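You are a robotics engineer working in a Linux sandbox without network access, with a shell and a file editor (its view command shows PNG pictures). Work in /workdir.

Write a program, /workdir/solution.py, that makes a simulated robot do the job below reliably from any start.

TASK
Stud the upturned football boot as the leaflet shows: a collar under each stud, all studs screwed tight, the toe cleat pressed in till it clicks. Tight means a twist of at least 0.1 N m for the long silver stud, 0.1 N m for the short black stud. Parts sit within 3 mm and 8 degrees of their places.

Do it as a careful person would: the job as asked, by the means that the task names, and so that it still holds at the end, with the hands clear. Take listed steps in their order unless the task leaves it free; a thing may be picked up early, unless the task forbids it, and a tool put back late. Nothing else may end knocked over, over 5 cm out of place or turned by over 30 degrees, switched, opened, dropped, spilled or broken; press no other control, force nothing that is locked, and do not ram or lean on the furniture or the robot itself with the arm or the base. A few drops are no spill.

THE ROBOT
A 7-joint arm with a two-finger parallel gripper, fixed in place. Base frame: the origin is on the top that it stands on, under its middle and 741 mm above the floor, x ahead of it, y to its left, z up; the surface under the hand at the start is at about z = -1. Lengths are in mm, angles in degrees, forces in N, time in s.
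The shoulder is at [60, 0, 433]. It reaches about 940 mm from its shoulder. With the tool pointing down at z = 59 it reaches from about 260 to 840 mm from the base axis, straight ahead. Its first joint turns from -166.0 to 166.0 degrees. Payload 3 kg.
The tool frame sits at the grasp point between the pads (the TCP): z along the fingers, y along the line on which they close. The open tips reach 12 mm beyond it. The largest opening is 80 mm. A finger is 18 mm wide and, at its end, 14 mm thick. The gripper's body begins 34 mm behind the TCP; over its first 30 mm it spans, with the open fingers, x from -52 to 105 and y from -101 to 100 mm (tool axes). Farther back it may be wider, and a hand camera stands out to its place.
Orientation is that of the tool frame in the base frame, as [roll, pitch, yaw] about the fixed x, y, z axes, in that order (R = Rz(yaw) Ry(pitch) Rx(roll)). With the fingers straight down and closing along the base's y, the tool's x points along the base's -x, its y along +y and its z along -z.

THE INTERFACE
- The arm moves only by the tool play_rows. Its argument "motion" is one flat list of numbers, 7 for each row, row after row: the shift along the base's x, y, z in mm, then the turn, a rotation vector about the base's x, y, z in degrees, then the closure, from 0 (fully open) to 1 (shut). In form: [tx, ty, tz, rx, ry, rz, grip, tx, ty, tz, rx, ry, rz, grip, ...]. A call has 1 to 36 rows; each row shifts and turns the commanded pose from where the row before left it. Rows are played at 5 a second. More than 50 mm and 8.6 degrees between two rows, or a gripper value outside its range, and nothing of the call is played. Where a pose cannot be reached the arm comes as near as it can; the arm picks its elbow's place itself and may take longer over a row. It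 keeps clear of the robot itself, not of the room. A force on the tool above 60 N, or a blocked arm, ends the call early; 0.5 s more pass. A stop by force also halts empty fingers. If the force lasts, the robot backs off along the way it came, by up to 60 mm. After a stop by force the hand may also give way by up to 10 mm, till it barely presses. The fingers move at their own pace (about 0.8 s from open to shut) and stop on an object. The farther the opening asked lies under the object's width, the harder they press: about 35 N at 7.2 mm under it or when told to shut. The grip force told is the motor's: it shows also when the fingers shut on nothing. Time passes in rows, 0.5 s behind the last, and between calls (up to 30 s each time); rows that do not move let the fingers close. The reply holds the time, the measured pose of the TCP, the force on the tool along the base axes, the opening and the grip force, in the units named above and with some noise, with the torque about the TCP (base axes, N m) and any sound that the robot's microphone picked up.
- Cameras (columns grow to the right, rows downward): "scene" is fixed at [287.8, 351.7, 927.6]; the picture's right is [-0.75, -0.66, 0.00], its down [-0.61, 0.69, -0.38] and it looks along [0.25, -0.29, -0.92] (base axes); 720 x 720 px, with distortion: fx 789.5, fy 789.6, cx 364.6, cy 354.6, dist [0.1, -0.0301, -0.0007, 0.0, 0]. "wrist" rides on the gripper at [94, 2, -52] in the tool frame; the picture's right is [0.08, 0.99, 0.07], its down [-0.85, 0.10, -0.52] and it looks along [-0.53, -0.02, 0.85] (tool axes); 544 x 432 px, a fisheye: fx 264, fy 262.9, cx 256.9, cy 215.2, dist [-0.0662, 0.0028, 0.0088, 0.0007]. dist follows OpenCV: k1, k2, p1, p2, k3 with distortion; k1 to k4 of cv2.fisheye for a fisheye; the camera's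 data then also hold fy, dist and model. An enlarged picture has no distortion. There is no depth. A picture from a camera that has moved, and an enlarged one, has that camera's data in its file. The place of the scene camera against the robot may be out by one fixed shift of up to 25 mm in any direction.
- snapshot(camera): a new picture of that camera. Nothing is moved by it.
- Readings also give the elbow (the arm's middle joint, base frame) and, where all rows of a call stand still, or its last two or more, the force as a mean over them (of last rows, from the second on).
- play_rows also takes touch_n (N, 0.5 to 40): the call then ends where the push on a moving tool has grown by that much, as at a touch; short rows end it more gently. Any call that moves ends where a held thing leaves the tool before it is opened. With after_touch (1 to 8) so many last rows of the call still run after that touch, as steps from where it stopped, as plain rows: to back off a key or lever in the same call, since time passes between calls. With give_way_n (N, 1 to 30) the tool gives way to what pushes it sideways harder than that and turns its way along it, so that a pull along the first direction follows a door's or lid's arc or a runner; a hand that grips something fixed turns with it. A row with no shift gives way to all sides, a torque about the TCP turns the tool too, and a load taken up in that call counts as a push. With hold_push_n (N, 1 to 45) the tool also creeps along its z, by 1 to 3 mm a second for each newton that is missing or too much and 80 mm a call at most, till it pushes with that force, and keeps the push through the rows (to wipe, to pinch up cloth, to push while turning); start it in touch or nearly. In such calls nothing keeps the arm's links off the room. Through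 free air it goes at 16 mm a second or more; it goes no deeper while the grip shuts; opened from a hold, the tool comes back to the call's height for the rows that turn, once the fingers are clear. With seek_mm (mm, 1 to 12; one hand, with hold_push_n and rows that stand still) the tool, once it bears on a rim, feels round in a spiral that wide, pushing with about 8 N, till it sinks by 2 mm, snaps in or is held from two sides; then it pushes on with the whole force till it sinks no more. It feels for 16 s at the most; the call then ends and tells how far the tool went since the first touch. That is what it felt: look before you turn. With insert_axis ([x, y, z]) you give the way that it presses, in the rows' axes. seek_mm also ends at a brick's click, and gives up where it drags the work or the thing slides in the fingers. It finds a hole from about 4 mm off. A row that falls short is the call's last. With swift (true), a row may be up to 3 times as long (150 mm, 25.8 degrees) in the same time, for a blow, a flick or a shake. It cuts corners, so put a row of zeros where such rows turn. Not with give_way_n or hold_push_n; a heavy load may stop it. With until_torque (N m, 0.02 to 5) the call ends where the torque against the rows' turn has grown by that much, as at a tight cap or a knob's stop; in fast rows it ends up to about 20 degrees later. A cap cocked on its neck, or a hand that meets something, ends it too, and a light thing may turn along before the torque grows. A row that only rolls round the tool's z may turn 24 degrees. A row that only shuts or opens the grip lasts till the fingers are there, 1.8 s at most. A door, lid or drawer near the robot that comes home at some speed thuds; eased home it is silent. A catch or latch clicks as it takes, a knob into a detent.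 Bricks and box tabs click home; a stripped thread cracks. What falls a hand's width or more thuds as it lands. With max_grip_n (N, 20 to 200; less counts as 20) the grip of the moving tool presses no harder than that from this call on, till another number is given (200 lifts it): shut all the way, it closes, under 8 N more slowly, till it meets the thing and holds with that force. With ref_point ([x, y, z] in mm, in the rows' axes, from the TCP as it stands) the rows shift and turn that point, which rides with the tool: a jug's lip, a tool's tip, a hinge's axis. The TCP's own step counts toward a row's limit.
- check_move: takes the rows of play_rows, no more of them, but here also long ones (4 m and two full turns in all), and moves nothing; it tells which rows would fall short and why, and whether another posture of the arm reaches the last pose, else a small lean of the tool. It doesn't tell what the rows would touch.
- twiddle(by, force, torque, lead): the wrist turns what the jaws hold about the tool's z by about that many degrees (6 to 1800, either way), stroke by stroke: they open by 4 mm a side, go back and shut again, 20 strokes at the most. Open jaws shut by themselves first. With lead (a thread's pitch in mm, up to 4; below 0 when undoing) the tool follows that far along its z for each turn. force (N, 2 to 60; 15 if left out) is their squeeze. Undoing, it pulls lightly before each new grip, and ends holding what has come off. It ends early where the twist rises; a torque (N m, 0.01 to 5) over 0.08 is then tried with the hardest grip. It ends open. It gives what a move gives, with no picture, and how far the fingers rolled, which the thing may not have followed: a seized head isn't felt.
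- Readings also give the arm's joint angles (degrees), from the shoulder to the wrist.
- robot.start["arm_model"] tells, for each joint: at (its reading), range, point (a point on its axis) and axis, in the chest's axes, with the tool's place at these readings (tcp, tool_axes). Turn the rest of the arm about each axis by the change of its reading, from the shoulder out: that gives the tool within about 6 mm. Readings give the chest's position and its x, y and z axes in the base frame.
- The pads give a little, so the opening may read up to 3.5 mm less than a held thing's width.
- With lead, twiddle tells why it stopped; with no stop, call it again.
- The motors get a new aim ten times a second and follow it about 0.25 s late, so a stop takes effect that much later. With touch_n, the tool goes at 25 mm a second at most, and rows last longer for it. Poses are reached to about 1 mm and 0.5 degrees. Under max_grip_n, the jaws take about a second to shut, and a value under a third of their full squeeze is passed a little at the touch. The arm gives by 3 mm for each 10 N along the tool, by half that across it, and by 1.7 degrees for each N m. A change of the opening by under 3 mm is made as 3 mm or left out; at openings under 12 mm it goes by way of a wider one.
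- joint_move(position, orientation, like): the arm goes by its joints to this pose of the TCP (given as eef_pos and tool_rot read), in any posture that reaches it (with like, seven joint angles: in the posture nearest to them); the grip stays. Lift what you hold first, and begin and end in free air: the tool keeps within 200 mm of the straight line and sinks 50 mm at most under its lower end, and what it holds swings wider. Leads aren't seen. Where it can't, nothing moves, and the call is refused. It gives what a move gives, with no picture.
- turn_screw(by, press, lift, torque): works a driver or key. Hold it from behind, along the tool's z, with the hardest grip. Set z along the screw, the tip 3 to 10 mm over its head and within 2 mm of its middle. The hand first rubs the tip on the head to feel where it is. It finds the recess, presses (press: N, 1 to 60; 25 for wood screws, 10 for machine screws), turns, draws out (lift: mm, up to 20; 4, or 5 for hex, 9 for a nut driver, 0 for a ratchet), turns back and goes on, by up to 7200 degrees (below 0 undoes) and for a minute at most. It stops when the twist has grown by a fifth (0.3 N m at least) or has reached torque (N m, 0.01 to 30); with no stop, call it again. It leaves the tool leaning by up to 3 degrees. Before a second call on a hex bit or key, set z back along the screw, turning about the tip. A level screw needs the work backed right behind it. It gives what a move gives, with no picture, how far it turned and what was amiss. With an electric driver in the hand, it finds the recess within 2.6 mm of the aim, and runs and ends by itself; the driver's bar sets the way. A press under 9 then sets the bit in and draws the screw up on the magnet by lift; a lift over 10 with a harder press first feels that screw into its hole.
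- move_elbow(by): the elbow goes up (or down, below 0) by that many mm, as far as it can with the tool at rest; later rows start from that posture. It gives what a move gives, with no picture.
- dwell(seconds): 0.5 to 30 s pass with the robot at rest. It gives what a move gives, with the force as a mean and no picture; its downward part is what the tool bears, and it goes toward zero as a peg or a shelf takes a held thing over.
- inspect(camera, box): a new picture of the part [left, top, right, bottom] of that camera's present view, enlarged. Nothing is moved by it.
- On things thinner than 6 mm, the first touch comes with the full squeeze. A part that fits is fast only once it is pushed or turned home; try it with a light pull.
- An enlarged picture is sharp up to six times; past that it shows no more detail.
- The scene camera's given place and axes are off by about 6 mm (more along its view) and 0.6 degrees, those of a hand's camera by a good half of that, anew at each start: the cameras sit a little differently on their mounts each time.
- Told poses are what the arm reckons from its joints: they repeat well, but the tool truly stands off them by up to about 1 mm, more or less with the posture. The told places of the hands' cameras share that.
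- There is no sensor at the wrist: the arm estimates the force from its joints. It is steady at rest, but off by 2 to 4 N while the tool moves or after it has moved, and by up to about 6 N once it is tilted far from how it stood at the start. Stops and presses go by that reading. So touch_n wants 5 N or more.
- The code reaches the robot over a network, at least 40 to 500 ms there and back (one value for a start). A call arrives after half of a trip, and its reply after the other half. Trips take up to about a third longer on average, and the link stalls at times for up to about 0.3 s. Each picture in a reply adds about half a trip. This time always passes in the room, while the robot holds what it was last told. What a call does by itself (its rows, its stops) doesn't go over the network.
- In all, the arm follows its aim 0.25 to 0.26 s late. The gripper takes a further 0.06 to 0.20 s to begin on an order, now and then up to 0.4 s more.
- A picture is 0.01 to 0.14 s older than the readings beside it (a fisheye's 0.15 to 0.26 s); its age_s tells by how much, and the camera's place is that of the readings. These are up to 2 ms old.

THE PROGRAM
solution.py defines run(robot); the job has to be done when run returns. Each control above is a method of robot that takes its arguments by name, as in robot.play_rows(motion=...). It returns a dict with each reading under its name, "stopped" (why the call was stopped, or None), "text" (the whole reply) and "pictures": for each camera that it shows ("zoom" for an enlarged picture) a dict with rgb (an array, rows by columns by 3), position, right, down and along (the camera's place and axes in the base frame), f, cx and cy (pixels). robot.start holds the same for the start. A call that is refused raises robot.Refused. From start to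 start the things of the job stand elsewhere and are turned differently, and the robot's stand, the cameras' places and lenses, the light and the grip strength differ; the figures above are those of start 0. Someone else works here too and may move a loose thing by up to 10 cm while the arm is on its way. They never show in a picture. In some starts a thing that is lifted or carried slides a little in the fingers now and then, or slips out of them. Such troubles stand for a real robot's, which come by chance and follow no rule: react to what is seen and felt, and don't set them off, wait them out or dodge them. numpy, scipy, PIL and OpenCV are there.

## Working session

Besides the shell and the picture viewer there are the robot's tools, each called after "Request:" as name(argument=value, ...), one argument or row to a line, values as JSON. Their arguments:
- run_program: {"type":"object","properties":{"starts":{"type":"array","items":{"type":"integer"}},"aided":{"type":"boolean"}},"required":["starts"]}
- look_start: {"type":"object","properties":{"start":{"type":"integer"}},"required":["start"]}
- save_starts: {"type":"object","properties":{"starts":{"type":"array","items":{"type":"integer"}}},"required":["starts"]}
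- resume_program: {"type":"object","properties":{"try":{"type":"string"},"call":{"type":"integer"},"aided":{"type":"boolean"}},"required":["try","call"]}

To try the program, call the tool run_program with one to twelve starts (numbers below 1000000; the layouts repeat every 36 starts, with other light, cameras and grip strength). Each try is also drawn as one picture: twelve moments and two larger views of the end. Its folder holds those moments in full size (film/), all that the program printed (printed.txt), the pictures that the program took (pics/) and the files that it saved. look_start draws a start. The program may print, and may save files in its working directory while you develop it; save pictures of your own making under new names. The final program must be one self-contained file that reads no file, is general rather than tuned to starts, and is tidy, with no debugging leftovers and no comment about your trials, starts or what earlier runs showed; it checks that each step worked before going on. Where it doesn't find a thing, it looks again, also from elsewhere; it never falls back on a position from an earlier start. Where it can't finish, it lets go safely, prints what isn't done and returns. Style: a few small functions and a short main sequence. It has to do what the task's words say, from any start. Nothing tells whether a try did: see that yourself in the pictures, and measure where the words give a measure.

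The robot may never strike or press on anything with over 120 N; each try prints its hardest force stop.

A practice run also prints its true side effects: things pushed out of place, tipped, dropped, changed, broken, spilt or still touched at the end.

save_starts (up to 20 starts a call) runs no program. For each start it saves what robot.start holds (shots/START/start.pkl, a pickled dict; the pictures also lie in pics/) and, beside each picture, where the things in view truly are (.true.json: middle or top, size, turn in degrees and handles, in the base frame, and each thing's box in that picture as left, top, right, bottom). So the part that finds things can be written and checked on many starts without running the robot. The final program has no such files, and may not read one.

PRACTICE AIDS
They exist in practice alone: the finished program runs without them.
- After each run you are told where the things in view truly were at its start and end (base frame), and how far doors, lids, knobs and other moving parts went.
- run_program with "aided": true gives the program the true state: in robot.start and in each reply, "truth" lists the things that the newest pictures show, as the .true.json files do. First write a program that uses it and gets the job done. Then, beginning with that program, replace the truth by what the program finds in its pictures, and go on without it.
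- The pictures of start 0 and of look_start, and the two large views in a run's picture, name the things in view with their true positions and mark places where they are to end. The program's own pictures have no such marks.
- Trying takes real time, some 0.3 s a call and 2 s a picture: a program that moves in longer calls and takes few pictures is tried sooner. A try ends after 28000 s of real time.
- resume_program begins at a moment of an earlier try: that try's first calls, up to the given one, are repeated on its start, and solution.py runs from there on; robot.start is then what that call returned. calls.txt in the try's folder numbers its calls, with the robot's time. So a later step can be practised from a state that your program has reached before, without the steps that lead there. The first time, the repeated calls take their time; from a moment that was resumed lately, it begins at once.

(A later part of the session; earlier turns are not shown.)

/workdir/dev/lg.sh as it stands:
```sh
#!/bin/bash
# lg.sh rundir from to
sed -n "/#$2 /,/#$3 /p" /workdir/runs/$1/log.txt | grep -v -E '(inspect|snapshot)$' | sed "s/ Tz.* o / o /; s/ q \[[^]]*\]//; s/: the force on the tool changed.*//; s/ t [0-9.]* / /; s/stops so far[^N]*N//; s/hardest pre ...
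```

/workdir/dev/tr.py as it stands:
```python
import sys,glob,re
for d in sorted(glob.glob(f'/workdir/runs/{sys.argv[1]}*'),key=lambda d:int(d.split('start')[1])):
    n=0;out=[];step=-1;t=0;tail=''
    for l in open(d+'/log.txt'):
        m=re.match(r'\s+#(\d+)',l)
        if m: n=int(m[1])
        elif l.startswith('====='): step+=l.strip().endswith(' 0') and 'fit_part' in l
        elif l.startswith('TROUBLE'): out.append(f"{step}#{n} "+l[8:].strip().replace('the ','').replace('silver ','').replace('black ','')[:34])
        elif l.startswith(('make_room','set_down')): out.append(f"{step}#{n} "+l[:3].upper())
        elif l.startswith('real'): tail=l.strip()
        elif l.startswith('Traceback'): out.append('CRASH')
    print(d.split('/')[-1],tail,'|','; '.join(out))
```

Request:
run_program(
  starts=[115,187,127,128,130,131,132,134,135,138,142,147],
)

```text
start 115: the program ran to its end; ended at 3764 s after 1301 calls; force stops 0; side effects: stud stand was pushed out of place; picture: runs/039_start115/film.png
truly, at the start (base frame, mm): blue stud collar middle [288.0, 522.0, 12.0], turned -147.0 degrees; blue stud collar middle [407.0, 246.0, 12.0], turned -119.0 degrees; orange stud collar middle [370.0, 391.0, 12.0], turned -8.0 degrees; orange stud collar middle [405.0, 556.0, 12.0], turned 118.0 degrees; orange stud collar middle [237.0, 638.0, -1.0], turned 44.0 degrees; orange stud collar middle [435.0, 448.0, -1.0], turned -112.0 degrees; long silver stud middle [314.0, -20.0, 16.0], turned -82.0 degrees; long silver stud middle [270.0, 63.0, 31.0], turned 119.0 degrees; short black stud middle [311.0, 47.0, 31.0], turned -132.0 degrees; short black stud middle [343.0, 60.0, 31.0], turned -88.0 degrees; short black stud middle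 [263.0, -12.0, 16.0], turned 135.0 degrees; short black stud middle [335.0, 15.0, 31.0], turned -123.0 degrees; white toe cleat middle [181.0, 500.0, 24.0], turned 90.0 degrees; studding leaflet middle [546.0, 279.0, 127.0], turned -89.0 degrees; football boot stand middle [274.0, 282.0, 71.0], turned -89.0 degrees; studding board middle [276.0, 275.0, 9.0], turned -89.0 degrees
truly, at the end (base frame, mm): blue stud collar middle [179.0, 399.0, 133.0], turned -151.0 degrees; blue stud collar middle [222.0, 406.0, 133.0], turned -109.0 degrees; orange stud collar middle [255.0, 230.0, 133.0], turned -40.0 degrees; orange stud collar middle [191.0, 274.0, 133.0], turned 123.0 degrees; orange stud collar middle [250.0, 284.0, 133.0], turned 47.0 degrees; orange stud collar middle [196.0, 221.0, 133.0], turned 82.0 degrees; long silver stud middle [221.0, 406.0, 142.0], turned 19.0 degrees; long silver stud middle [179.0, 399.0, 142.0], turned -6.0 degrees; short black stud middle [255.0, 230.0, 140.0], turned -79.0 degrees; short black stud middle [250.0, 284.0, 140.0], turned 85.0 degrees; short black stud middle [275.0, 37.0, 16.0], turned 137.0 degrees; short black stud middle [190.0, 274.0, 140.0], turned 110.0 degrees; white toe cleat middle [173.0, 546.0, 24.0], turned 92.0 degrees; orange buffing cloth middle [409.0, -152.0, 10.0], its own corners [[357.0, -132.0, -4.0], [295.0, -186.0, 7.0], [509.0, -118.0, -4.0], [465.0, -49.0, -4.0]], 30% lying open; football boot stand middle [215.0, 306.0, 71.0], turned -81.0 degrees; studding board middle [276.0, 324.0, 9.0], turned -87.0 degrees
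Not fitted: 1 x black stud, 1 x cleat (a pose is out of reach).

start 187: the program ran to its end; ended at 4752 s after 1043 calls; force stops 1, the hardest at 60 N; side effects: none; picture: runs/039_start187/film.png
truly, at the start (base frame, mm): blue stud collar middle [288.0, 522.0, 12.0], turned -147.0 degrees; blue stud collar middle [407.0, 246.0, 12.0], turned -119.0 degrees; orange stud collar middle [370.0, 391.0, 12.0], turned -8.0 degrees; orange stud collar middle [405.0, 556.0, 12.0], turned 118.0 degrees; orange stud collar middle [237.0, 638.0, -1.0], turned 44.0 degrees; orange stud collar middle [433.0, 446.0, -1.0], turned -112.0 degrees; long silver stud middle [314.0, -20.0, 16.0], turned -82.0 degrees; long silver stud middle [270.0, 63.0, 31.0], turned 119.0 degrees; short black stud middle [311.0, 47.0, 31.0], turned -132.0 degrees; short black stud middle [343.0, 60.0, 31.0], turned -88.0 degrees; short black stud middle [263.0, -12.0, 16.0], turned 135.0 degrees; short black stud middle [335.0, 15.0, 31.0], turned -123.0 degrees; white toe cleat middle [181.0, 500.0, 24.0], turned 90.0 degrees; football boot stand middle [274.0, 282.0, 71.0], turned -89.0 degrees; studding leaflet middle [546.0, 279.0, 127.0], turned -89.0 degrees; studding board middle [276.0, 275.0, 9.0], turned -89.0 degrees
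truly, at the end (base frame, mm): blue stud collar middle [281.0, 420.0, 133.0], turned -142.0 degrees; blue stud collar middle [238.0, 416.0, 133.0], turned -79.0 degrees; orange stud collar middle [369.0, 391.0, 12.0], turned -8.0 degrees; orange stud collar middle [405.0, 556.0, 12.0], turned 118.0 degrees; orange stud collar middle [237.0, 638.0, -1.0], turned 44.0 degrees; orange stud collar middle [433.0, 446.0, -1.0], turned -112.0 degrees; long silver stud middle [281.0, 420.0, 142.0], turned 18.0 degrees; long silver stud middle [238.0, 416.0, 146.0], turned -143.0 degrees; short black stud middle [311.0, 47.0, 31.0], turned -132.0 degrees; short black stud middle [342.0, 60.0, 31.0], turned -88.0 degrees; short black stud middle [263.0, -11.0, 16.0], turned 135.0 degrees; short black stud middle [335.0, 15.0, 31.0], turned -123.0 degrees; white toe cleat middle [181.0, 500.0, 24.0], turned 90.0 degrees; football boot stand middle [268.0, 322.0, 71.0], turned -85.0 degrees; studding board middle [276.0, 275.0, 9.0], turned -89.0 degrees; studding leaflet middle [546.0, 279.0, 127.0], turned -89.0 degrees
Not fitted: 1 x silver stud, 4 x orange collar, 4 x black stud, 1 x cleat (no silver stud is to be seen).

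start 127: the program ran to its end; ended at 1731 s after 532 calls; force stops 0; side effects: none; picture: runs/039_start127/film.png
truly, at the start (base frame, mm): blue stud collar middle [623.0, -196.0, 12.0], turned 48.0 degrees; blue stud collar middle [590.0, -380.0, 0.0], turned 80.0 degrees; orange stud collar middle [608.0, -243.0, 12.0], turned -104.0 degrees; orange stud collar middle [671.0, -251.0, 12.0], turned -53.0 degrees; orange stud collar middle [716.0, -182.0, 0.0], turned -127.0 degrees; orange stud collar middle [667.0, -337.0, 12.0], turned -108.0 degrees; long silver stud middle [177.0, -276.0, 27.0], turned -30.0 degrees; long silver stud middle [229.0, -318.0, 27.0], turned 47.0 degrees; short black stud middle [223.0, -271.0, 25.0], turned -154.0 degrees; short black stud middle [218.0, -224.0, 25.0], turned -109.0 degrees; short black stud middle [171.0, -229.0, 25.0], turned -170.0 degrees; short black stud middle [182.0, -323.0, 25.0], turned -174.0 degrees; white toe cleat middle [617.0, -139.0, 23.0], turned 6.0 degrees; football boot stand middle [412.0, -250.0, 68.0], turned -174.0 degrees; studding leaflet middle [442.0, -518.0, 128.0], turned -174.0 degrees; studding board middle [412.0, -250.0, 9.0], turned -174.0 degrees
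truly, at the end (base frame, mm): blue stud collar middle [506.0, -260.0, 127.0], turned 40.0 degrees; blue stud collar middle [501.0, -219.0, 127.0], turned 86.0 degrees; orange stud collar middle [389.0, -282.0, 127.0], turned -97.0 degrees; orange stud collar middle [338.0, -286.0, 127.0], turned -54.0 degrees; orange stud collar middle [331.0, -228.0, 127.0], turned -137.0 degrees; orange stud collar middle [382.0, -225.0, 127.0], turned -108.0 degrees; long silver stud middle [506.0, -260.0, 135.0], turned -24.0 degrees; long silver stud middle [501.0, -219.0, 135.0], turned 70.0 degrees; short black stud middle [382.0, -225.0, 133.0], turned -138.0 degrees; short black stud middle [330.0, -228.0, 133.0], turned -52.0 degrees; short black stud middle [337.0, -285.0, 133.0], turned -156.0 degrees; short black stud middle [388.0, -282.0, 133.0], turned -144.0 degrees; white toe cleat middle [297.0, -258.0, 124.0], turned 6.0 degrees; football boot stand middle [412.0, -250.0, 68.0], turned -173.0 degrees; studding board middle [412.0, -250.0, 9.0], turned -174.0 degrees; studding leaflet middle [442.0, -518.0, 128.0], turned -174.0 degrees

start 128: the program ran to its end; ended at 1838 s after 594 calls; force stops 0; side effects: none; picture: runs/039_start128/film.png
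truly, at the start (base frame, mm): blue stud collar middle [390.0, 653.0, 4.0], turned 53.0 degrees; blue stud collar middle [315.0, 613.0, 10.0], turned 144.0 degrees; orange stud collar middle [326.0, 541.0, 10.0], turned -120.0 degrees; orange stud collar middle [391.0, 269.0, 10.0], turned 133.0 degrees; orange stud collar middle [298.0, 712.0, -3.0], turned -169.0 degrees; orange stud collar middle [395.0, 387.0, 10.0], turned -12.0 degrees; long silver stud middle [277.0, 127.0, 24.0], turned -56.0 degrees; long silver stud middle [324.0, 125.0, 24.0], turned 91.0 degrees; short black stud middle [280.0, 174.0, 22.0], turned -41.0 degrees; short black stud middle [327.0, 172.0, 22.0], turned -57.0 degrees; short black stud middle [230.0, 130.0, 22.0], turned 40.0 degrees; short black stud middle [233.0, 177.0, 22.0], turned -174.0 degrees; white toe cleat middle [217.0, 584.0, 21.0], turned 87.0 degrees; football boot stand middle [291.0, 364.0, 66.0], turned -93.0 degrees; studding leaflet middle [565.0, 417.0, 126.0], turned -97.0 degrees
truly, at the end (base frame, mm): blue stud collar middle [245.0, 457.0, 124.0], turned 57.0 degrees; blue stud collar middle [286.0, 455.0, 124.0], turned 145.0 degrees; orange stud collar middle [291.0, 336.0, 124.0], turned -132.0 degrees; orange stud collar middle [228.0, 287.0, 124.0], turned 135.0 degrees; orange stud collar middle [286.0, 285.0, 124.0], turned -175.0 degrees; orange stud collar middle [233.0, 339.0, 124.0], turned -11.0 degrees; long silver stud middle [286.0, 455.0, 133.0], turned 147.0 degrees; long silver stud middle [245.0, 457.0, 133.0], turned -118.0 degrees; short black stud middle [233.0, 338.0, 131.0], turned 125.0 degrees; short black stud middle [290.0, 336.0, 131.0], turned 123.0 degrees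; short black stud middle [285.0, 285.0, 131.0], turned -146.0 degrees; short black stud middle [228.0, 287.0, 131.0], turned -159.0 degrees; white toe cleat middle [252.0, 249.0, 121.0], turned -92.0 degrees; football boot stand middle [262.0, 364.0, 66.0], turned -92.0 degrees; studding board middle [291.0, 364.0, 6.0], turned -93.0 degrees; studding leaflet middle [565.0, 417.0, 126.0], turned -97.0 degrees

start 130: the program ran to its end; ended at 2327 s after 671 calls; force stops 0; side effects: none; picture: runs/039_start130/film.png
truly, at the start (base frame, mm): blue stud collar middle [379.0, 288.0, 14.0], turned -151.0 degrees; blue stud collar middle [552.0, 461.0, 14.0], turned 180.0 degrees; orange stud collar middle [493.0, 446.0, 14.0], turned 29.0 degrees; orange stud collar middle [339.0, 340.0, 14.0], turned 28.0 degrees; orange stud collar middle [243.0, 268.0, 2.0], turned -174.0 degrees; orange stud collar middle [437.0, 457.0, 14.0], turned 119.0 degrees; long silver stud middle [763.0, 344.0, 30.0], turned 35.0 degrees; long silver stud middle [808.0, 394.0, 30.0], turned 70.0 degrees; short black stud middle [811.0, 346.0, 27.0], turned -75.0 degrees; short black stud middle [766.0, 296.0, 27.0], turned -135.0 degrees; short black stud middle [814.0, 298.0, 27.0], turned 3.0 degrees; short black stud middle [761.0, 391.0, 27.0], turned -75.0 degrees; white toe cleat middle [357.0, 232.0, 26.0], turned -177.0 degrees; studding leaflet middle [509.0, 602.0, 130.0], turned 4.0 degrees; blue work t-shirt middle [82.0, 427.0, 41.0], its own corners (two of the hem, then the upper outer ends) [[95.0, 334.0, 1.0], [62.0, 437.0, -1.0], [215.0, 354.0, 10.0], [26.0, 355.0, -1.0]], the middle of its top edge [108.0, 539.0, 2.0], 12% lying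 open; football boot stand middle [571.0, 333.0, 72.0], turned 3.0 degrees
truly, at the end (base frame, mm): blue stud collar middle [475.0, 347.0, 131.0], turned -137.0 degrees; blue stud collar middle [480.0, 305.0, 131.0], turned 179.0 degrees; orange stud collar middle [594.0, 368.0, 131.0], turned 22.0 degrees; orange stud collar middle [647.0, 371.0, 131.0], turned 22.0 degrees; orange stud collar middle [600.0, 311.0, 131.0], turned -171.0 degrees; orange stud collar middle [652.0, 313.0, 131.0], turned 121.0 degrees; long silver stud middle [475.0, 346.0, 140.0], turned 127.0 degrees; long silver stud middle [479.0, 305.0, 140.0], turned 149.0 degrees; short black stud middle [646.0, 371.0, 138.0], turned -11.0 degrees; short black stud middle [594.0, 368.0, 138.0], turned -85.0 degrees; short black stud middle [600.0, 310.0, 138.0], turned 80.0 degrees; short black stud middle [652.0, 313.0, 138.0], turned 21.0 degrees; white toe cleat middle [687.0, 343.0, 128.0], turned -174.0 degrees; football boot stand middle [570.0, 335.0, 72.0], turned 6.0 degrees; studding board middle [545.0, 319.0, 11.0], turned 1.0 degrees; studding leaflet middle [509.0, 602.0, 130.0], turned 4.0 degrees

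start 131: the program ran to its end; ended at 2286 s after 708 calls; force stops 0; side effects: none; picture: runs/039_start131/film.png
truly, at the start (base frame, mm): blue stud collar middle [710.0, 377.0, 9.0], turned 14.0 degrees; blue stud collar middle [482.0, 115.0, 9.0], turned -162.0 degrees; orange stud collar middle [705.0, 308.0, -2.0], turned -146.0 degrees; orange stud collar middle [726.0, 423.0, -2.0], turned 68.0 degrees; orange stud collar middle [697.0, 517.0, -2.0], turned 23.0 degrees; orange stud collar middle [565.0, 217.0, 9.0], turned -104.0 degrees; long silver stud middle [364.0, 123.0, 23.0], turned -93.0 degrees; long silver stud middle [331.0, 150.0, 23.0], turned 142.0 degrees; short black stud middle [398.0, 95.0, 21.0], turned 84.0 degrees; short black stud middle [337.0, 89.0, 21.0], turned 23.0 degrees; short black stud middle [303.0, 117.0, 21.0], turned -23.0 degrees; short black stud middle [370.0, 61.0, 21.0], turned 19.0 degrees; white toe cleat middle [540.0, 463.0, 20.0], turned 51.0 degrees; football boot stand middle [476.0, 258.0, 62.0], turned -129.0 degrees; studding board middle [476.0, 258.0, 7.0], turned -129.0 degrees
truly, at the end (base frame, mm): blue stud collar middle [504.0, 332.0, 116.0], turned 19.0 degrees; blue stud collar middle [535.0, 311.0, 116.0], turned -162.0 degrees; orange stud collar middle [482.0, 215.0, 116.0], turned -142.0 degrees; orange stud collar middle [454.0, 177.0, 116.0], turned -102.0 degrees; orange stud collar middle [410.0, 205.0, 116.0], turned -27.0 degrees; orange stud collar middle [438.0, 244.0, 116.0], turned -91.0 degrees; long silver stud middle [504.0, 332.0, 123.0], turned -49.0 degrees; long silver stud middle [535.0, 311.0, 123.0], turned -152.0 degrees; short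 black stud middle [438.0, 244.0, 122.0], turned 119.0 degrees; short black stud middle [482.0, 215.0, 122.0], turned 73.0 degrees; short black stud middle [410.0, 205.0, 122.0], turned 28.0 degrees; short black stud middle [454.0, 176.0, 122.0], turned 42.0 degrees; white toe cleat middle [411.0, 164.0, 113.0], turned 56.0 degrees; football boot stand middle [473.0, 250.0, 62.0], turned -123.0 degrees; studding board middle [476.0, 258.0, 7.0], turned -129.0 degrees; studding leaflet middle [625.0, 31.0, 127.0], turned -128.0 degrees

start 132: the program ran to its end; ended at 2382 s after 613 calls; force stops 0; side effects: none; picture: runs/039_start132/film.png
truly, at the start (base frame, mm): blue stud collar middle [786.0, 208.0, 13.0], turned -179.0 degrees; blue stud collar middle [698.0, 96.0, 13.0], turned -87.0 degrees; orange stud collar middle [780.0, 148.0, 2.0], turned 151.0 degrees; orange stud collar middle [711.0, 228.0, 13.0], turned -74.0 degrees; orange stud collar middle [703.0, 314.0, 13.0], turned 54.0 degrees; orange stud collar middle [735.0, 202.0, 13.0], turned 28.0 degrees; long silver stud middle [383.0, 32.0, 26.0], turned 55.0 degrees; long silver stud middle [440.0, -32.0, 26.0], turned -102.0 degrees; short black stud middle [412.0, 0.0, 25.0], turned 160.0 degrees; short black stud middle [408.0, -60.0, 25.0], turned 15.0 degrees; short black stud middle [351.0, 4.0, 25.0], turned -138.0 degrees; short black stud middle [380.0, -28.0, 25.0], turned -63.0 degrees; white toe cleat middle [633.0, 303.0, 23.0], turned 40.0 degrees
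truly, at the end (base frame, mm): blue stud collar middle [616.0, 157.0, 117.0], turned -178.0 degrees; blue stud collar middle [592.0, 184.0, 117.0], turned -89.0 degrees; orange stud collar middle [507.0, 117.0, 117.0], turned 170.0 degrees; orange stud collar middle [542.0, 79.0, 117.0], turned -90.0 degrees; orange stud collar middle [470.0, 88.0, 117.0], turned 53.0 degrees; orange stud collar middle [505.0, 50.0, 117.0], turned 47.0 degrees; long silver stud middle [616.0, 156.0, 125.0], turned -2.0 degrees; long silver stud middle [591.0, 184.0, 125.0], turned -165.0 degrees; short black stud middle [506.0, 117.0, 123.0], turned 104.0 degrees; short black stud middle [470.0, 88.0, 123.0], turned -2.0 degrees; short black stud middle [505.0, 50.0, 123.0], turned 179.0 degrees; short black stud middle [541.0, 79.0, 123.0], turned -136.0 degrees; white toe cleat middle [461.0, 49.0, 114.0], turned 42.0 degrees; football boot stand middle [541.0, 115.0, 64.0], turned -138.0 degrees; studding board middle [541.0, 115.0, 10.0], turned -138.0 degrees; studding leaflet middle [651.0, -152.0, 131.0], turned -138.0 degrees

start 134: the program ran to its end; ended at 1836 s after 556 calls; force stops 0; side effects: none; picture: runs/039_start134/film.png
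truly, at the start (base frame, mm): blue stud collar middle [336.0, 331.0, 7.0], turned 14.0 degrees; blue stud collar middle [341.0, 248.0, 7.0], turned -131.0 degrees; orange stud collar middle [273.0, 302.0, 7.0], turned 118.0 degrees; orange stud collar middle [284.0, 344.0, 7.0], turned 0.0 degrees; orange stud collar middle [177.0, 231.0, -6.0], turned -105.0 degrees; orange stud collar middle [465.0, 365.0, 7.0], turned 158.0 degrees; long silver stud middle [706.0, 213.0, 21.0], turned -128.0 degrees; long silver stud middle [706.0, 306.0, 21.0], turned -61.0 degrees; short black stud middle [706.0, 260.0, 19.0], turned -136.0 degrees; short black stud middle [753.0, 259.0, 19.0], turned 29.0 degrees; short black stud middle [753.0, 213.0, 19.0], turned -164.0 degrees; short black stud middle [753.0, 306.0, 19.0], turned -149.0 degrees; white toe cleat middle [304.0, 173.0, 18.0], turned -4.0 degrees
truly, at the end (base frame, mm): blue stud collar middle [424.0, 275.0, 121.0], turned 10.0 degrees; blue stud collar middle [426.0, 235.0, 121.0], turned -128.0 degrees; orange stud collar middle [592.0, 290.0, 121.0], turned 121.0 degrees; orange stud collar middle [544.0, 234.0, 121.0], turned 2.0 degrees; orange stud collar middle [541.0, 291.0, 121.0], turned -102.0 degrees; orange stud collar middle [596.0, 234.0, 121.0], turned 161.0 degrees; long silver stud middle [424.0, 275.0, 129.0], turned 178.0 degrees; long silver stud middle [426.0, 235.0, 129.0], turned -121.0 degrees; short black stud middle [541.0, 290.0, 127.0], turned 161.0 degrees; short black stud middle [592.0, 290.0, 127.0], turned -18.0 degrees; short black stud middle [544.0, 233.0, 127.0], turned 149.0 degrees; short black stud middle [595.0, 233.0, 127.0], turned 149.0 degrees; white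 toe cleat middle [631.0, 261.0, 118.0], turned 3.0 degrees; football boot stand middle [517.0, 260.0, 63.0], turned 3.0 degrees; studding board middle [518.0, 260.0, 4.0], turned 0.0 degrees; studding leaflet middle [424.0, 519.0, 123.0], turned 2.0 degrees

start 135: the program ran to its end; ended at 2262 s after 635 calls; force stops 0; side effects: none; picture: runs/039_start135/film.png
truly, at the start (base frame, mm): blue stud collar middle [651.0, 232.0, 12.0], turned -26.0 degrees; blue stud collar middle [566.0, 1.0, 12.0], turned 61.0 degrees; orange stud collar middle [654.0, 71.0, 12.0], turned 154.0 degrees; orange stud collar middle [707.0, 205.0, 12.0], turned 130.0 degrees; orange stud collar middle [663.0, 294.0, 12.0], turned -50.0 degrees; orange stud collar middle [654.0, 149.0, 12.0], turned -120.0 degrees; long silver stud middle [337.0, -84.0, 26.0], turned -104.0 degrees; long silver stud middle [336.0, -20.0, 26.0], turned 18.0 degrees; short black stud middle [368.0, -52.0, 24.0], turned -157.0 degrees; short black stud middle [401.0, -83.0, 24.0], turned 16.0 degrees; short black stud middle [305.0, -53.0, 24.0], turned 126.0 degrees; short black stud middle [369.0, -116.0, 24.0], turned -66.0 degrees; white toe cleat middle [579.0, 283.0, 22.0], turned 46.0 degrees; football boot stand middle [495.0, 78.0, 65.0], turned -134.0 degrees
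truly, at the end (base frame, mm): blue stud collar middle [520.0, 174.0, 121.0], turned -74.0 degrees; blue stud collar middle [548.0, 147.0, 121.0], turned 67.0 degrees; orange stud collar middle [437.0, 97.0, 121.0], turned 153.0 degrees; orange stud collar middle [439.0, 26.0, 121.0], turned 127.0 degrees; orange stud collar middle [400.0, 64.0, 121.0], turned -50.0 degrees; orange stud collar middle [476.0, 60.0, 121.0], turned -129.0 degrees; long silver stud middle [549.0, 147.0, 129.0], turned -111.0 degrees; long silver stud middle [520.0, 174.0, 129.0], turned 81.0 degrees; short black stud middle [440.0, 26.0, 128.0], turned -142.0 degrees; short black stud middle [436.0, 98.0, 128.0], turned -10.0 degrees; short black stud middle [400.0, 64.0, 128.0], turned 148.0 degrees; short black stud middle [476.0, 60.0, 128.0], turned -70.0 degrees; white toe cleat middle [393.0, 22.0, 119.0], turned -134.0 degrees; football boot stand middle [473.0, 98.0, 65.0], turned -134.0 degrees; studding board middle [483.0, 88.0, 9.0], turned -134.0 degrees; studding leaflet middle [691.0, -107.0, 129.0], turned -134.0 degrees

start 138: the program ran to its end; ended at 2376 s after 636 calls; force stops 1, the hardest at 60 N; side effects: none; picture: runs/039_start138/film.png
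truly, at the start (base frame, mm): blue stud collar middle [373.0, 689.0, 13.0], turned 40.0 degrees; blue stud collar middle [432.0, 650.0, 0.0], turned -69.0 degrees; orange stud collar middle [396.0, 412.0, 13.0], turned -157.0 degrees; orange stud collar middle [309.0, 659.0, 13.0], turned -32.0 degrees; orange stud collar middle [270.0, 766.0, 0.0], turned 51.0 degrees; orange stud collar middle [412.0, 547.0, 13.0], turned 122.0 degrees; long silver stud middle [239.0, 178.0, 28.0], turned 163.0 degrees; long silver stud middle [287.0, 226.0, 28.0], turned 134.0 degrees; short black stud middle [239.0, 226.0, 26.0], turned -179.0 degrees; short black stud middle [335.0, 226.0, 26.0], turned -90.0 degrees; short black stud middle [287.0, 178.0, 26.0], turned 116.0 degrees; short black stud middle [335.0, 178.0, 26.0], turned -90.0 degrees; white toe cleat middle [197.0, 637.0, 24.0], turned 90.0 degrees; orange buffing cloth middle [414.0, -10.0, 11.0], its own corners [[363.0, 10.0, -3.0], [300.0, -43.0, 8.0], [514.0, 23.0, -3.0], [471.0, 92.0, -3.0]], 30% lying open; studding leaflet middle [542.0, 406.0, 129.0], turned -88.0 degrees; football boot stand middle [286.0, 419.0, 70.0], turned -90.0 degrees
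truly, at the end (base frame, mm): blue stud collar middle [286.0, 512.0, 129.0], turned 42.0 degrees; blue stud collar middle [245.0, 509.0, 129.0], turned -65.0 degrees; orange stud collar middle [245.0, 336.0, 129.0], turned -161.0 degrees; orange stud collar middle [303.0, 392.0, 129.0], turned -22.0 degrees; orange stud collar middle [304.0, 339.0, 129.0], turned 18.0 degrees; orange stud collar middle [245.0, 388.0, 129.0], turned 111.0 degrees; long silver stud middle [245.0, 509.0, 138.0], turned 93.0 degrees; long silver stud middle [286.0, 511.0, 138.0], turned 77.0 degrees; short black stud middle [245.0, 335.0, 136.0], turned 121.0 degrees; short black stud middle [303.0, 339.0, 136.0], turned -148.0 degrees; short black stud middle [303.0, 391.0, 136.0], turned 56.0 degrees; short black stud middle [245.0, 388.0, 136.0], turned -147.0 degrees; white toe cleat middle [274.0, 300.0, 126.0], turned -87.0 degrees; football boot stand middle [271.0, 416.0, 70.0], turned -86.0 degrees; studding board middle [287.0, 419.0, 10.0], turned -90.0 degrees; studding leaflet middle [542.0, 406.0, 129.0], turned -88.0 degrees

start 142: the program ran to its end; ended at 1851 s after 559 calls; force stops 0; side effects: none; picture: runs/039_start142/film.png
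truly, at the start (base frame, mm): blue stud collar middle [842.0, 201.0, -4.0], turned 13.0 degrees; blue stud collar middle [749.0, 209.0, 7.0], turned 88.0 degrees; orange stud collar middle [718.0, 111.0, 7.0], turned -121.0 degrees; orange stud collar middle [757.0, 240.0, 7.0], turned -31.0 degrees; orange stud collar middle [729.0, 276.0, 7.0], turned 101.0 degrees; orange stud collar middle [627.0, 4.0, -4.0], turned 91.0 degrees; long silver stud middle [349.0, 17.0, 21.0], turned -135.0 degrees; long silver stud middle [383.0, 44.0, 21.0], turned -142.0 degrees; short black stud middle [410.0, 10.0, 19.0], turned 15.0 degrees; short black stud middle [438.0, -24.0, 19.0], turned 62.0 degrees; short black stud middle [376.0, -17.0, 19.0], turned 35.0 degrees; short black stud middle [403.0, -52.0, 19.0], turned -38.0 degrees; white toe cleat middle [655.0, 306.0, 17.0], turned 38.0 degrees; orange buffing cloth middle [290.0, -245.0, 7.0], its own corners [[274.0, -193.0, -7.0], [193.0, -177.0, 4.0], [378.0, -304.0, -7.0], [405.0, -228.0, -7.0]], 30% lying open; studding leaflet middle [716.0, -93.0, 124.0], turned -142.0 degrees
truly, at the end (base frame, mm): blue stud collar middle [590.0, 197.0, 113.0], turned -25.0 degrees; blue stud collar middle [614.0, 168.0, 113.0], turned 79.0 degrees; orange stud collar middle [536.0, 91.0, 113.0], turned -132.0 degrees; orange stud collar middle [498.0, 62.0, 113.0], turned -31.0 degrees; orange stud collar middle [502.0, 132.0, 113.0], turned 94.0 degrees; orange stud collar middle [464.0, 103.0, 113.0], turned 94.0 degrees; long silver stud middle [590.0, 198.0, 121.0], turned 159.0 degrees; long silver stud middle [615.0, 168.0, 121.0], turned -156.0 degrees; short black stud middle [498.0, 62.0, 120.0], turned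 7.0 degrees; short black stud middle [501.0, 132.0, 120.0], turned 9.0 degrees; short black stud middle [536.0, 91.0, 120.0], turned -7.0 degrees; short black stud middle [463.0, 103.0, 120.0], turned -81.0 degrees; white toe cleat middle [452.0, 63.0, 111.0], turned -140.0 degrees; football boot stand middle [537.0, 128.0, 59.0], turned -140.0 degrees; studding board middle [548.0, 119.0, 4.0], turned -142.0 degrees; studding leaflet middle [716.0, -93.0, 124.0], turned -142.0 degrees

start 147: the program ran to its end; ended at 2267 s after 674 calls; force stops 0; side effects: none; picture: runs/039_start147/film.png
truly, at the start (base frame, mm): blue stud collar middle [443.0, 340.0, 7.0], turned -114.0 degrees; blue stud collar middle [296.0, 252.0, 7.0], turned -51.0 degrees; orange stud collar middle [324.0, 366.0, 7.0], turned 130.0 degrees; orange stud collar middle [263.0, 342.0, -5.0], turned 106.0 degrees; orange stud collar middle [595.0, 352.0, 7.0], turned 8.0 degrees; orange stud collar middle [305.0, 406.0, -5.0], turned 79.0 degrees; long silver stud middle [774.0, 241.0, 21.0], turned -131.0 degrees; long silver stud middle [730.0, 288.0, 21.0], turned 90.0 degrees; short black stud middle [729.0, 243.0, 19.0], turned 115.0 degrees; short black stud middle [727.0, 198.0, 19.0], turned -6.0 degrees; short black stud middle [772.0, 196.0, 19.0], turned 131.0 degrees; short black stud middle [775.0, 286.0, 19.0], turned -2.0 degrees; white toe cleat middle [340.0, 174.0, 18.0], turned 176.0 degrees; football boot stand middle [548.0, 249.0, 61.0], turned -2.0 degrees; studding board middle [548.0, 249.0, 4.0], turned -2.0 degrees; studding leaflet middle [510.0, 521.0, 124.0], turned 2.0 degrees
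truly, at the end (base frame, mm): blue stud collar middle [462.0, 244.0, 116.0], turned -86.0 degrees; blue stud collar middle [461.0, 205.0, 116.0], turned -52.0 degrees; orange stud collar middle [624.0, 246.0, 116.0], turned 127.0 degrees; orange stud collar middle [622.0, 191.0, 116.0], turned 125.0 degrees; orange stud collar middle [575.0, 250.0, 116.0], turned 7.0 degrees; orange stud collar middle [574.0, 196.0, 116.0], turned 139.0 degrees; long silver stud middle [460.0, 205.0, 125.0], turned 88.0 degrees; long silver stud middle [461.0, 244.0, 125.0], turned 1.0 degrees; short black stud middle [574.0, 195.0, 123.0], turned -18.0 degrees; short black stud middle [624.0, 246.0, 123.0], turned -120.0 degrees; short black stud middle [575.0, 250.0, 123.0], turned 28.0 degrees; short black stud middle [622.0, 191.0, 123.0], turned -135.0 degrees; white toe cleat middle [658.0, 215.0, 114.0], turned 179.0 degrees; football boot stand middle [549.0, 222.0, 61.0], turned -1.0 degrees; studding board middle [549.0, 249.0, 4.0], turned -2.0 degrees; studding leaflet middle [510.0, 521.0, 124.0], turned 2.0 degrees
```

```bash
cd /workdir && python3 dev/tr.py 039 | cut -c1-1100; grep -c "leant on" runs/039*/log.txt | grep -v ':0'
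```

```text
039_start115 real 6202.40 cpu 1596.82 | 0#77 blue collar is not where it was; 0#83 MAK; 2#197 SET; 3#263 SET; 7#399 MAK; 7#412 MAK; 7#425 MAK; 7#439 MAK; 7#454 MAK; 7#476 fingers do not get down round oran; 7#481 MAK; 7#494 MAK; 7#507 MAK; 7#521 MAK; 7#540 MAK; 7#567 SET; 7#574 MAK; 7#606 SET; 8#659 SET; 9#720 MAK; 9#733 MAK; 9#747 MAK; 9#770 SET; 10#837 MAK; 10#853 MAK; 10#872 stud is not where it was; 10#888 stud is not where it was; 10#937 SET; 11#999 stud is not where it was; 11#1036 stud is not where it was; 11#1077 stud is not where it was; 11#1086 stud is not where it was; 11#1123 stud is not where it was; 11#1165 stud is not where it was; 11#1203 stud is not where it was; 11#1242 stud is not where it was; 11#1251 a pose is out of reach; 11#1260 a pose is out of reach; 11#1269 a pose is out of reach; 11#1278 a pose is out of reach; 11#1287 a pose is out of reach; 11#1296 a pose is out of reach
039_start127 real 3116.90 cpu 196.90 | 
039_start128 real 3224.95 cpu 189.70 | 1#96 SET; 6#289 MAK
039_start130 real 4088.50 cpu 274.26 | 1#104 MAK; 2#141 MAK; 3#210 MAK; 3#228 MAK
039_start131 real 3937.22 cpu 321.63 | 5#270 orange collar and its place are no; 5#307 SET; 6#340 MAK; 7#383 MAK; 7#397 MAK; 7#414 MAK
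039_start132 real 4338.07 cpu 305.07 | 6#275 orange collar is not where it was; 8#415 stud does not come tight
039_start134 real 3304.72 cpu 235.43 | 7#292 MAK; 12#508 MAK
039_start135 real 4082.23 cpu 379.76 | 0#68 blue collar is not where it was; 0#72 MAK; 1#115 blue collar is not where it was
039_start138 real 4200.07 cpu 295.65 | 7#319 MAK; 12#589 cleat and its place are not seen w
039_start142 real 3372.22 cpu 214.41 | 1#98 MAK; 7#291 MAK
039_start147 real 4176.96 cpu 455.38 | 0#69 blue collar is not where it was; 0#73 MAK; 6#329 SET; 6#357 SET
039_start187 real 7529.12 cpu 3525.48 | 1#100 MAK; 1#113 MAK; 2#161 SET; 3#220 stud is not where it was; 3#257 MAK; 3#283 SET; 3#325 a pose is out of reach; 3#382 MAK; 3#399 hand is stopped on its way; 3#407 hand is stopped on its way; 3#415 hand is stopped on its way; 3#425 hand is stopped on its way; 3#433 hand is stopped on its way; 3#443 hand is stopped on its way; 3#449 MAK; 3#467 stud is not where it was; 3#570 no stud is to be seen; 3#684 no stud is to be seen; 3#790 no stud is to be seen; 3#902 no stud is to be seen; 3#1012 no stud is to be seen
```

```bash
cd /workdir && sed -n '/^===== fit_part silver stud \[-90, -20, 0\] 0/,/^===== fit_part silver stud \[-90, -20, 0\] 3/p' runs/039_start187/log.txt | grep -E '^(plan|gauge|sight|offer|catch|placing|mispl|reloc|set_down|=====|TROU)|twid|60 N \(|left the tool|heard' | sed 's/ s 1.0[0-9]*//; s/silver stud//; s/ F .* o / o /' | cut -c1-230 | head -50
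```

```text
===== fit_part  [-90, -20, 0] 0
plan < [274.26  64.87  32.28] yaw -58.5 tilt 85.4 sc 0.56> heading -151.95 pitch 40.00 slant 40.00 room 8.23
TROUBLE the  is not where it was
===== fit_part  [-90, -20, 0] 1
relocate <boot [239.9  280.49 129.5 ] yaw -88.7 tilt 0.0 sc 0.69> [ 0.59 -1.    0.  ]
relocate <boot [236.72 305.79 129.5 ] yaw -88.8 tilt 0.0 sc 0.70> [-3.04 -2.73  0.  ]
plan < [246.74  37.25  32.46] yaw 125.0 tilt 91.0 sc 0.52> heading -63.40 pitch 25.00 slant -66.02 room 5.03
set_down heading -105.00 pitch 20.00 slant 115.47
plan < [225.22 339.01 138.73] yaw -94.9 tilt 89.8 sc 0.57> heading 83.95 pitch 65.00 slant -24.81 room 13.22
placing -75.00 -24.81 0.44
gauge < [228.45 338.28 137.36] yaw 133.4 tilt 28.8 sc 0.72> in hand [ 0.74  0.31 14.34] was [ 0.7   0.36 13.25] slant -28.60 -24.81
sight <blue collar [213.99 402.47 129.5 ] yaw 3.3 tilt 0.0 sc 0.92> [0.23 0.63 0.  ] slid 0.37 0.64
offer  0 before [-0.22  0.03 18.67] after [ 0.15  0.23 14.07] sunk 2.25
catch 0.40 -0.10
TROUBLE a pose is out of reach
===== fit_part  [-90, -20, 0] 2
relocate <boot [236.72 305.24 129.5 ] yaw -88.8 tilt 0.0 sc 0.66> [ 0.38 -0.67  0.  ]
relocate <boot [220.96 303.85 129.5 ] yaw -89.0 tilt 0.0 sc 0.65> [1.31 1.85 0.  ]
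plan < [294.42 180.98  34.53] yaw -122.2 tilt 180.0 sc 0.49> heading 52.50 pitch -30.00 slant 150.00 room 7.16
TROUBLE the hand is stopped on its way
===== fit_part  [-90, -20, 0] 3
```

```bash
cd /workdir; ls; wc -l src/*.py; cat mk.sh; dev/lg.sh 039_start115 1236 1262 330
```

```text
__pycache__
dev
mk.sh
pics
runs
shots
solution.py
src
start0
view
   45 src/00_head.py
  223 src/10_view.py
   54 src/20_shapes.py
  243 src/25_arm.py
   75 src/30_find.py
  274 src/40_bench.py
  141 src/50_room.py
  243 src/60_fetch.py
  169 src/70_fit.py
   74 src/80_main.py
 1541 total
#!/bin/bash
cd /workdir; cat src/*.py $1 dev/hook.py > solution.py; python3 -m py_compile solution.py && wc -l solution.py
  #1236 check_move every row is in reach
  #1237 check_move every row is in reach
  #1238 check_move every row is in reach
plan <black stud [279.35  38.4   32.23] yaw -39.7 tilt 86.4 sc 0.51> heading 129.07 pitch -30.00 slant -116.43 room 11.87
  #1239 play36  [306.7,124.4,329.4] [-178.1,9.8,36.8] F [-0.6,0.9,-1.1] o 24.80
  #1240 play5  [278.4,38.1,330.3] [-164.5,18.8,50.3] F [0.7,2.1,-1.5] o 24.80
  #1241 play14 {touch_n: 9} [279.2,37.9,69.4] [-179.9,0.0,47.3] F [0.5,1.2,-0.5] o 24.80
seen <black stud [278.98  45.12  23.12] yaw -16.8 tilt 0.0 sc 0.30> [247.99  23.88 -94.5 ]
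TROUBLE the black stud is not where it was
===== fit_part black stud [76, -29.30, 0] 8
  #1243 play5  [278.5,38.5,131.0] [-179.9,0.1,47.3] F [-1.1,0.7,-3.6] o 24.80 out of reach, approached as far as the arm can: row 2 (row 2: the arm would meet the robots body; short by 11.0 mm and 0.0 degrees)
  #1244 play3  [278.6,38.3,130.8] [-179.9,0.1,47.3] F [-1.1,0.7,-3.6] o 24.80 out of reach, approached as far as the arm can: row 1 (row 1: the arm would meet the robots body; short by 40.0 mm and 0.0 degrees)
  #1245 play3  [278.6,38.3,130.8] [-179.9,0.1,47.3] F [-1.1,0.8,-3.7] o 24.80 out of reach, approached as far as the arm can: row 1 (row 1: the arm would meet the robots body; short by 40.0 mm and 0.0 degrees)
  #1246 play3  [278.6,38.3,130.8] [-179.9,0.1,47.3] F [-1.1,0.7,-3.6] o 24.80 out of reach, approached as far as the arm can: row 1 (row 1: the arm would meet the robots body; short by 40.0 mm and 0.0 degrees)
  #1247 play3  [278.6,38.3,130.8] [-179.9,0.1,47.3] F [-1.0,0.7,-3.7] o 24.80 out of reach, approached as far as the arm can: row 1 (row 1: the arm would meet the robots body; short by 40.0 mm and 0.0 degrees)
  #1248 play3  [278.6,38.3,130.8] [-179.9,0.1,47.3] F [-1.1,0.8,-3.6] o 24.80 out of reach, approached as far as the arm can: row 1 (row 1: the arm would meet the robots body; short by 40.0 mm and 0.0 degrees)
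  #1249 play3  [278.6,38.3,130.8] [-179.9,0.1,47.3] F [-1.1,0.8,-3.7] o 24.80 out of reach, approached as far as the arm can: row 1 (row 1: the arm would meet the robots body; short by 40.0 mm and 0.0 degrees)
  #1250 play3  [278.6,38.3,130.8] [-179.9,0.1,47.3] F [-1.0,0.7,-3.6] o 24.80 out of reach, approached as far as the arm can: row 1 (row 1: the arm would meet the robots body; short by 40.0 mm and 0.0 degrees)
  #1251 play36  [278.6,38.3,130.8] [-179.9,0.1,47.3] F [-1.0,0.7,-3.6] o 24.80 out of reach, approached as far as the arm can: row 1 (row 1: the arm would meet the robots body; short by 0.0 mm and 7.0 degrees)
TROUBLE a pose is out of reach
===== fit_part black stud [76, -29.30, 0] 9
  #1252 play3  [278.6,38.3,130.8] [-179.9,0.1,47.3] F [-1.0,0.7,-3.7] o 24.80 out of reach, approached as far as the arm can: row 1 (row 1: the arm would meet the robots body; short by 40.0 mm and 0.0 degrees)
  #1253 play3  [278.6,38.3,130.8] [-179.9,0.1,47.3] F [-1.0,0.7,-3.6] o 24.80 out of reach, approached as far as the arm can: row 1 (row 1: the arm would meet the robots body; short by 40.0 mm and 0.0 degrees)
  #1254 play3  [278.6,38.3,130.8] [-179.9,0.1,47.3] F [-0.9,0.7,-3.7] o 24.80 out of reach, approached as far as the arm can: row 1 (row 1: the arm would meet the robots body; short by 40.0 mm and 0.0 degrees)
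  #1255 play3  [278.6,38.3,130.8] [-179.9,0.1,47.3] F [-1.0,0.7,-3.7] o 24.80 out of reach, approached as far as the arm can: row 1 (row 1: the arm would meet the robots body; short by 40.0 mm and 0.0 degrees)
  #1256 play3  [278.6,38.3,130.8] [-179.9,0.1,47.3] F [-0.9,0.7,-3.7] o 24.80 out of reach, approached as far as the arm can: row 1 (row 1: the arm would meet the robots body; short by 40.0 mm and 0.0 degrees)
  #1257 play3  [278.6,38.3,130.8] [-179.9,0.1,47.3] F [-1.0,0.7,-3.7] o 24.80 out of reach, approached as far as the arm can: row 1 (row 1: the arm would meet the robots body; short by 40.0 mm and 0.0 degrees)
  #1258 play3  [278.6,38.3,130.8] [-179.9,0.1,47.3] F [-1.0,0.8,-3.6] o 24.80 out of reach, approached as far as the arm can: row 1 (row 1: the arm would meet the robots body; short by 40.0 mm and 0.0 degrees)
  #1259 play3  [278.6,38.3,130.8] [-179.9,0.1,47.3] F [-1.0,0.7,-3.6] o 24.80 out of reach, approached as far as the arm can: row 1 (row 1: the arm would meet the robots body; short by 40.0 mm and 0.0 degrees)
  #1260 play36  [278.6,38.3,130.8] [-179.9,0.1,47.3] F [-1.0,0.7,-3.6] o 24.80 out of reach, approached as far as the arm can: row 1 (row 1: the arm would meet the robots body; short by 0.0 mm and 7.0 degrees)
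TROUBLE a pose is out of reach
===== fit_part black stud [76, -29.30, 0] 10
  #1261 play3  [278.6,38.3,130.8] [-179.9,0.1,47.3] F [-1.0,0.7,-3.6] o 24.80 out of reach, approached as far as the arm can: row 1 (row 1: the arm would meet the robots body; short by 40.0 mm and 0.0 degrees)
  #1262 play3  [278.6,38.3,130.8] [-179.9,0.1,47.3] F [-0.9,0.7,-3.7] o 24.80 out of reach, approached as far as the arm can: row 1 (row 1: the arm would meet the robots body; short by 40.0 mm and 0.0 degrees)
```

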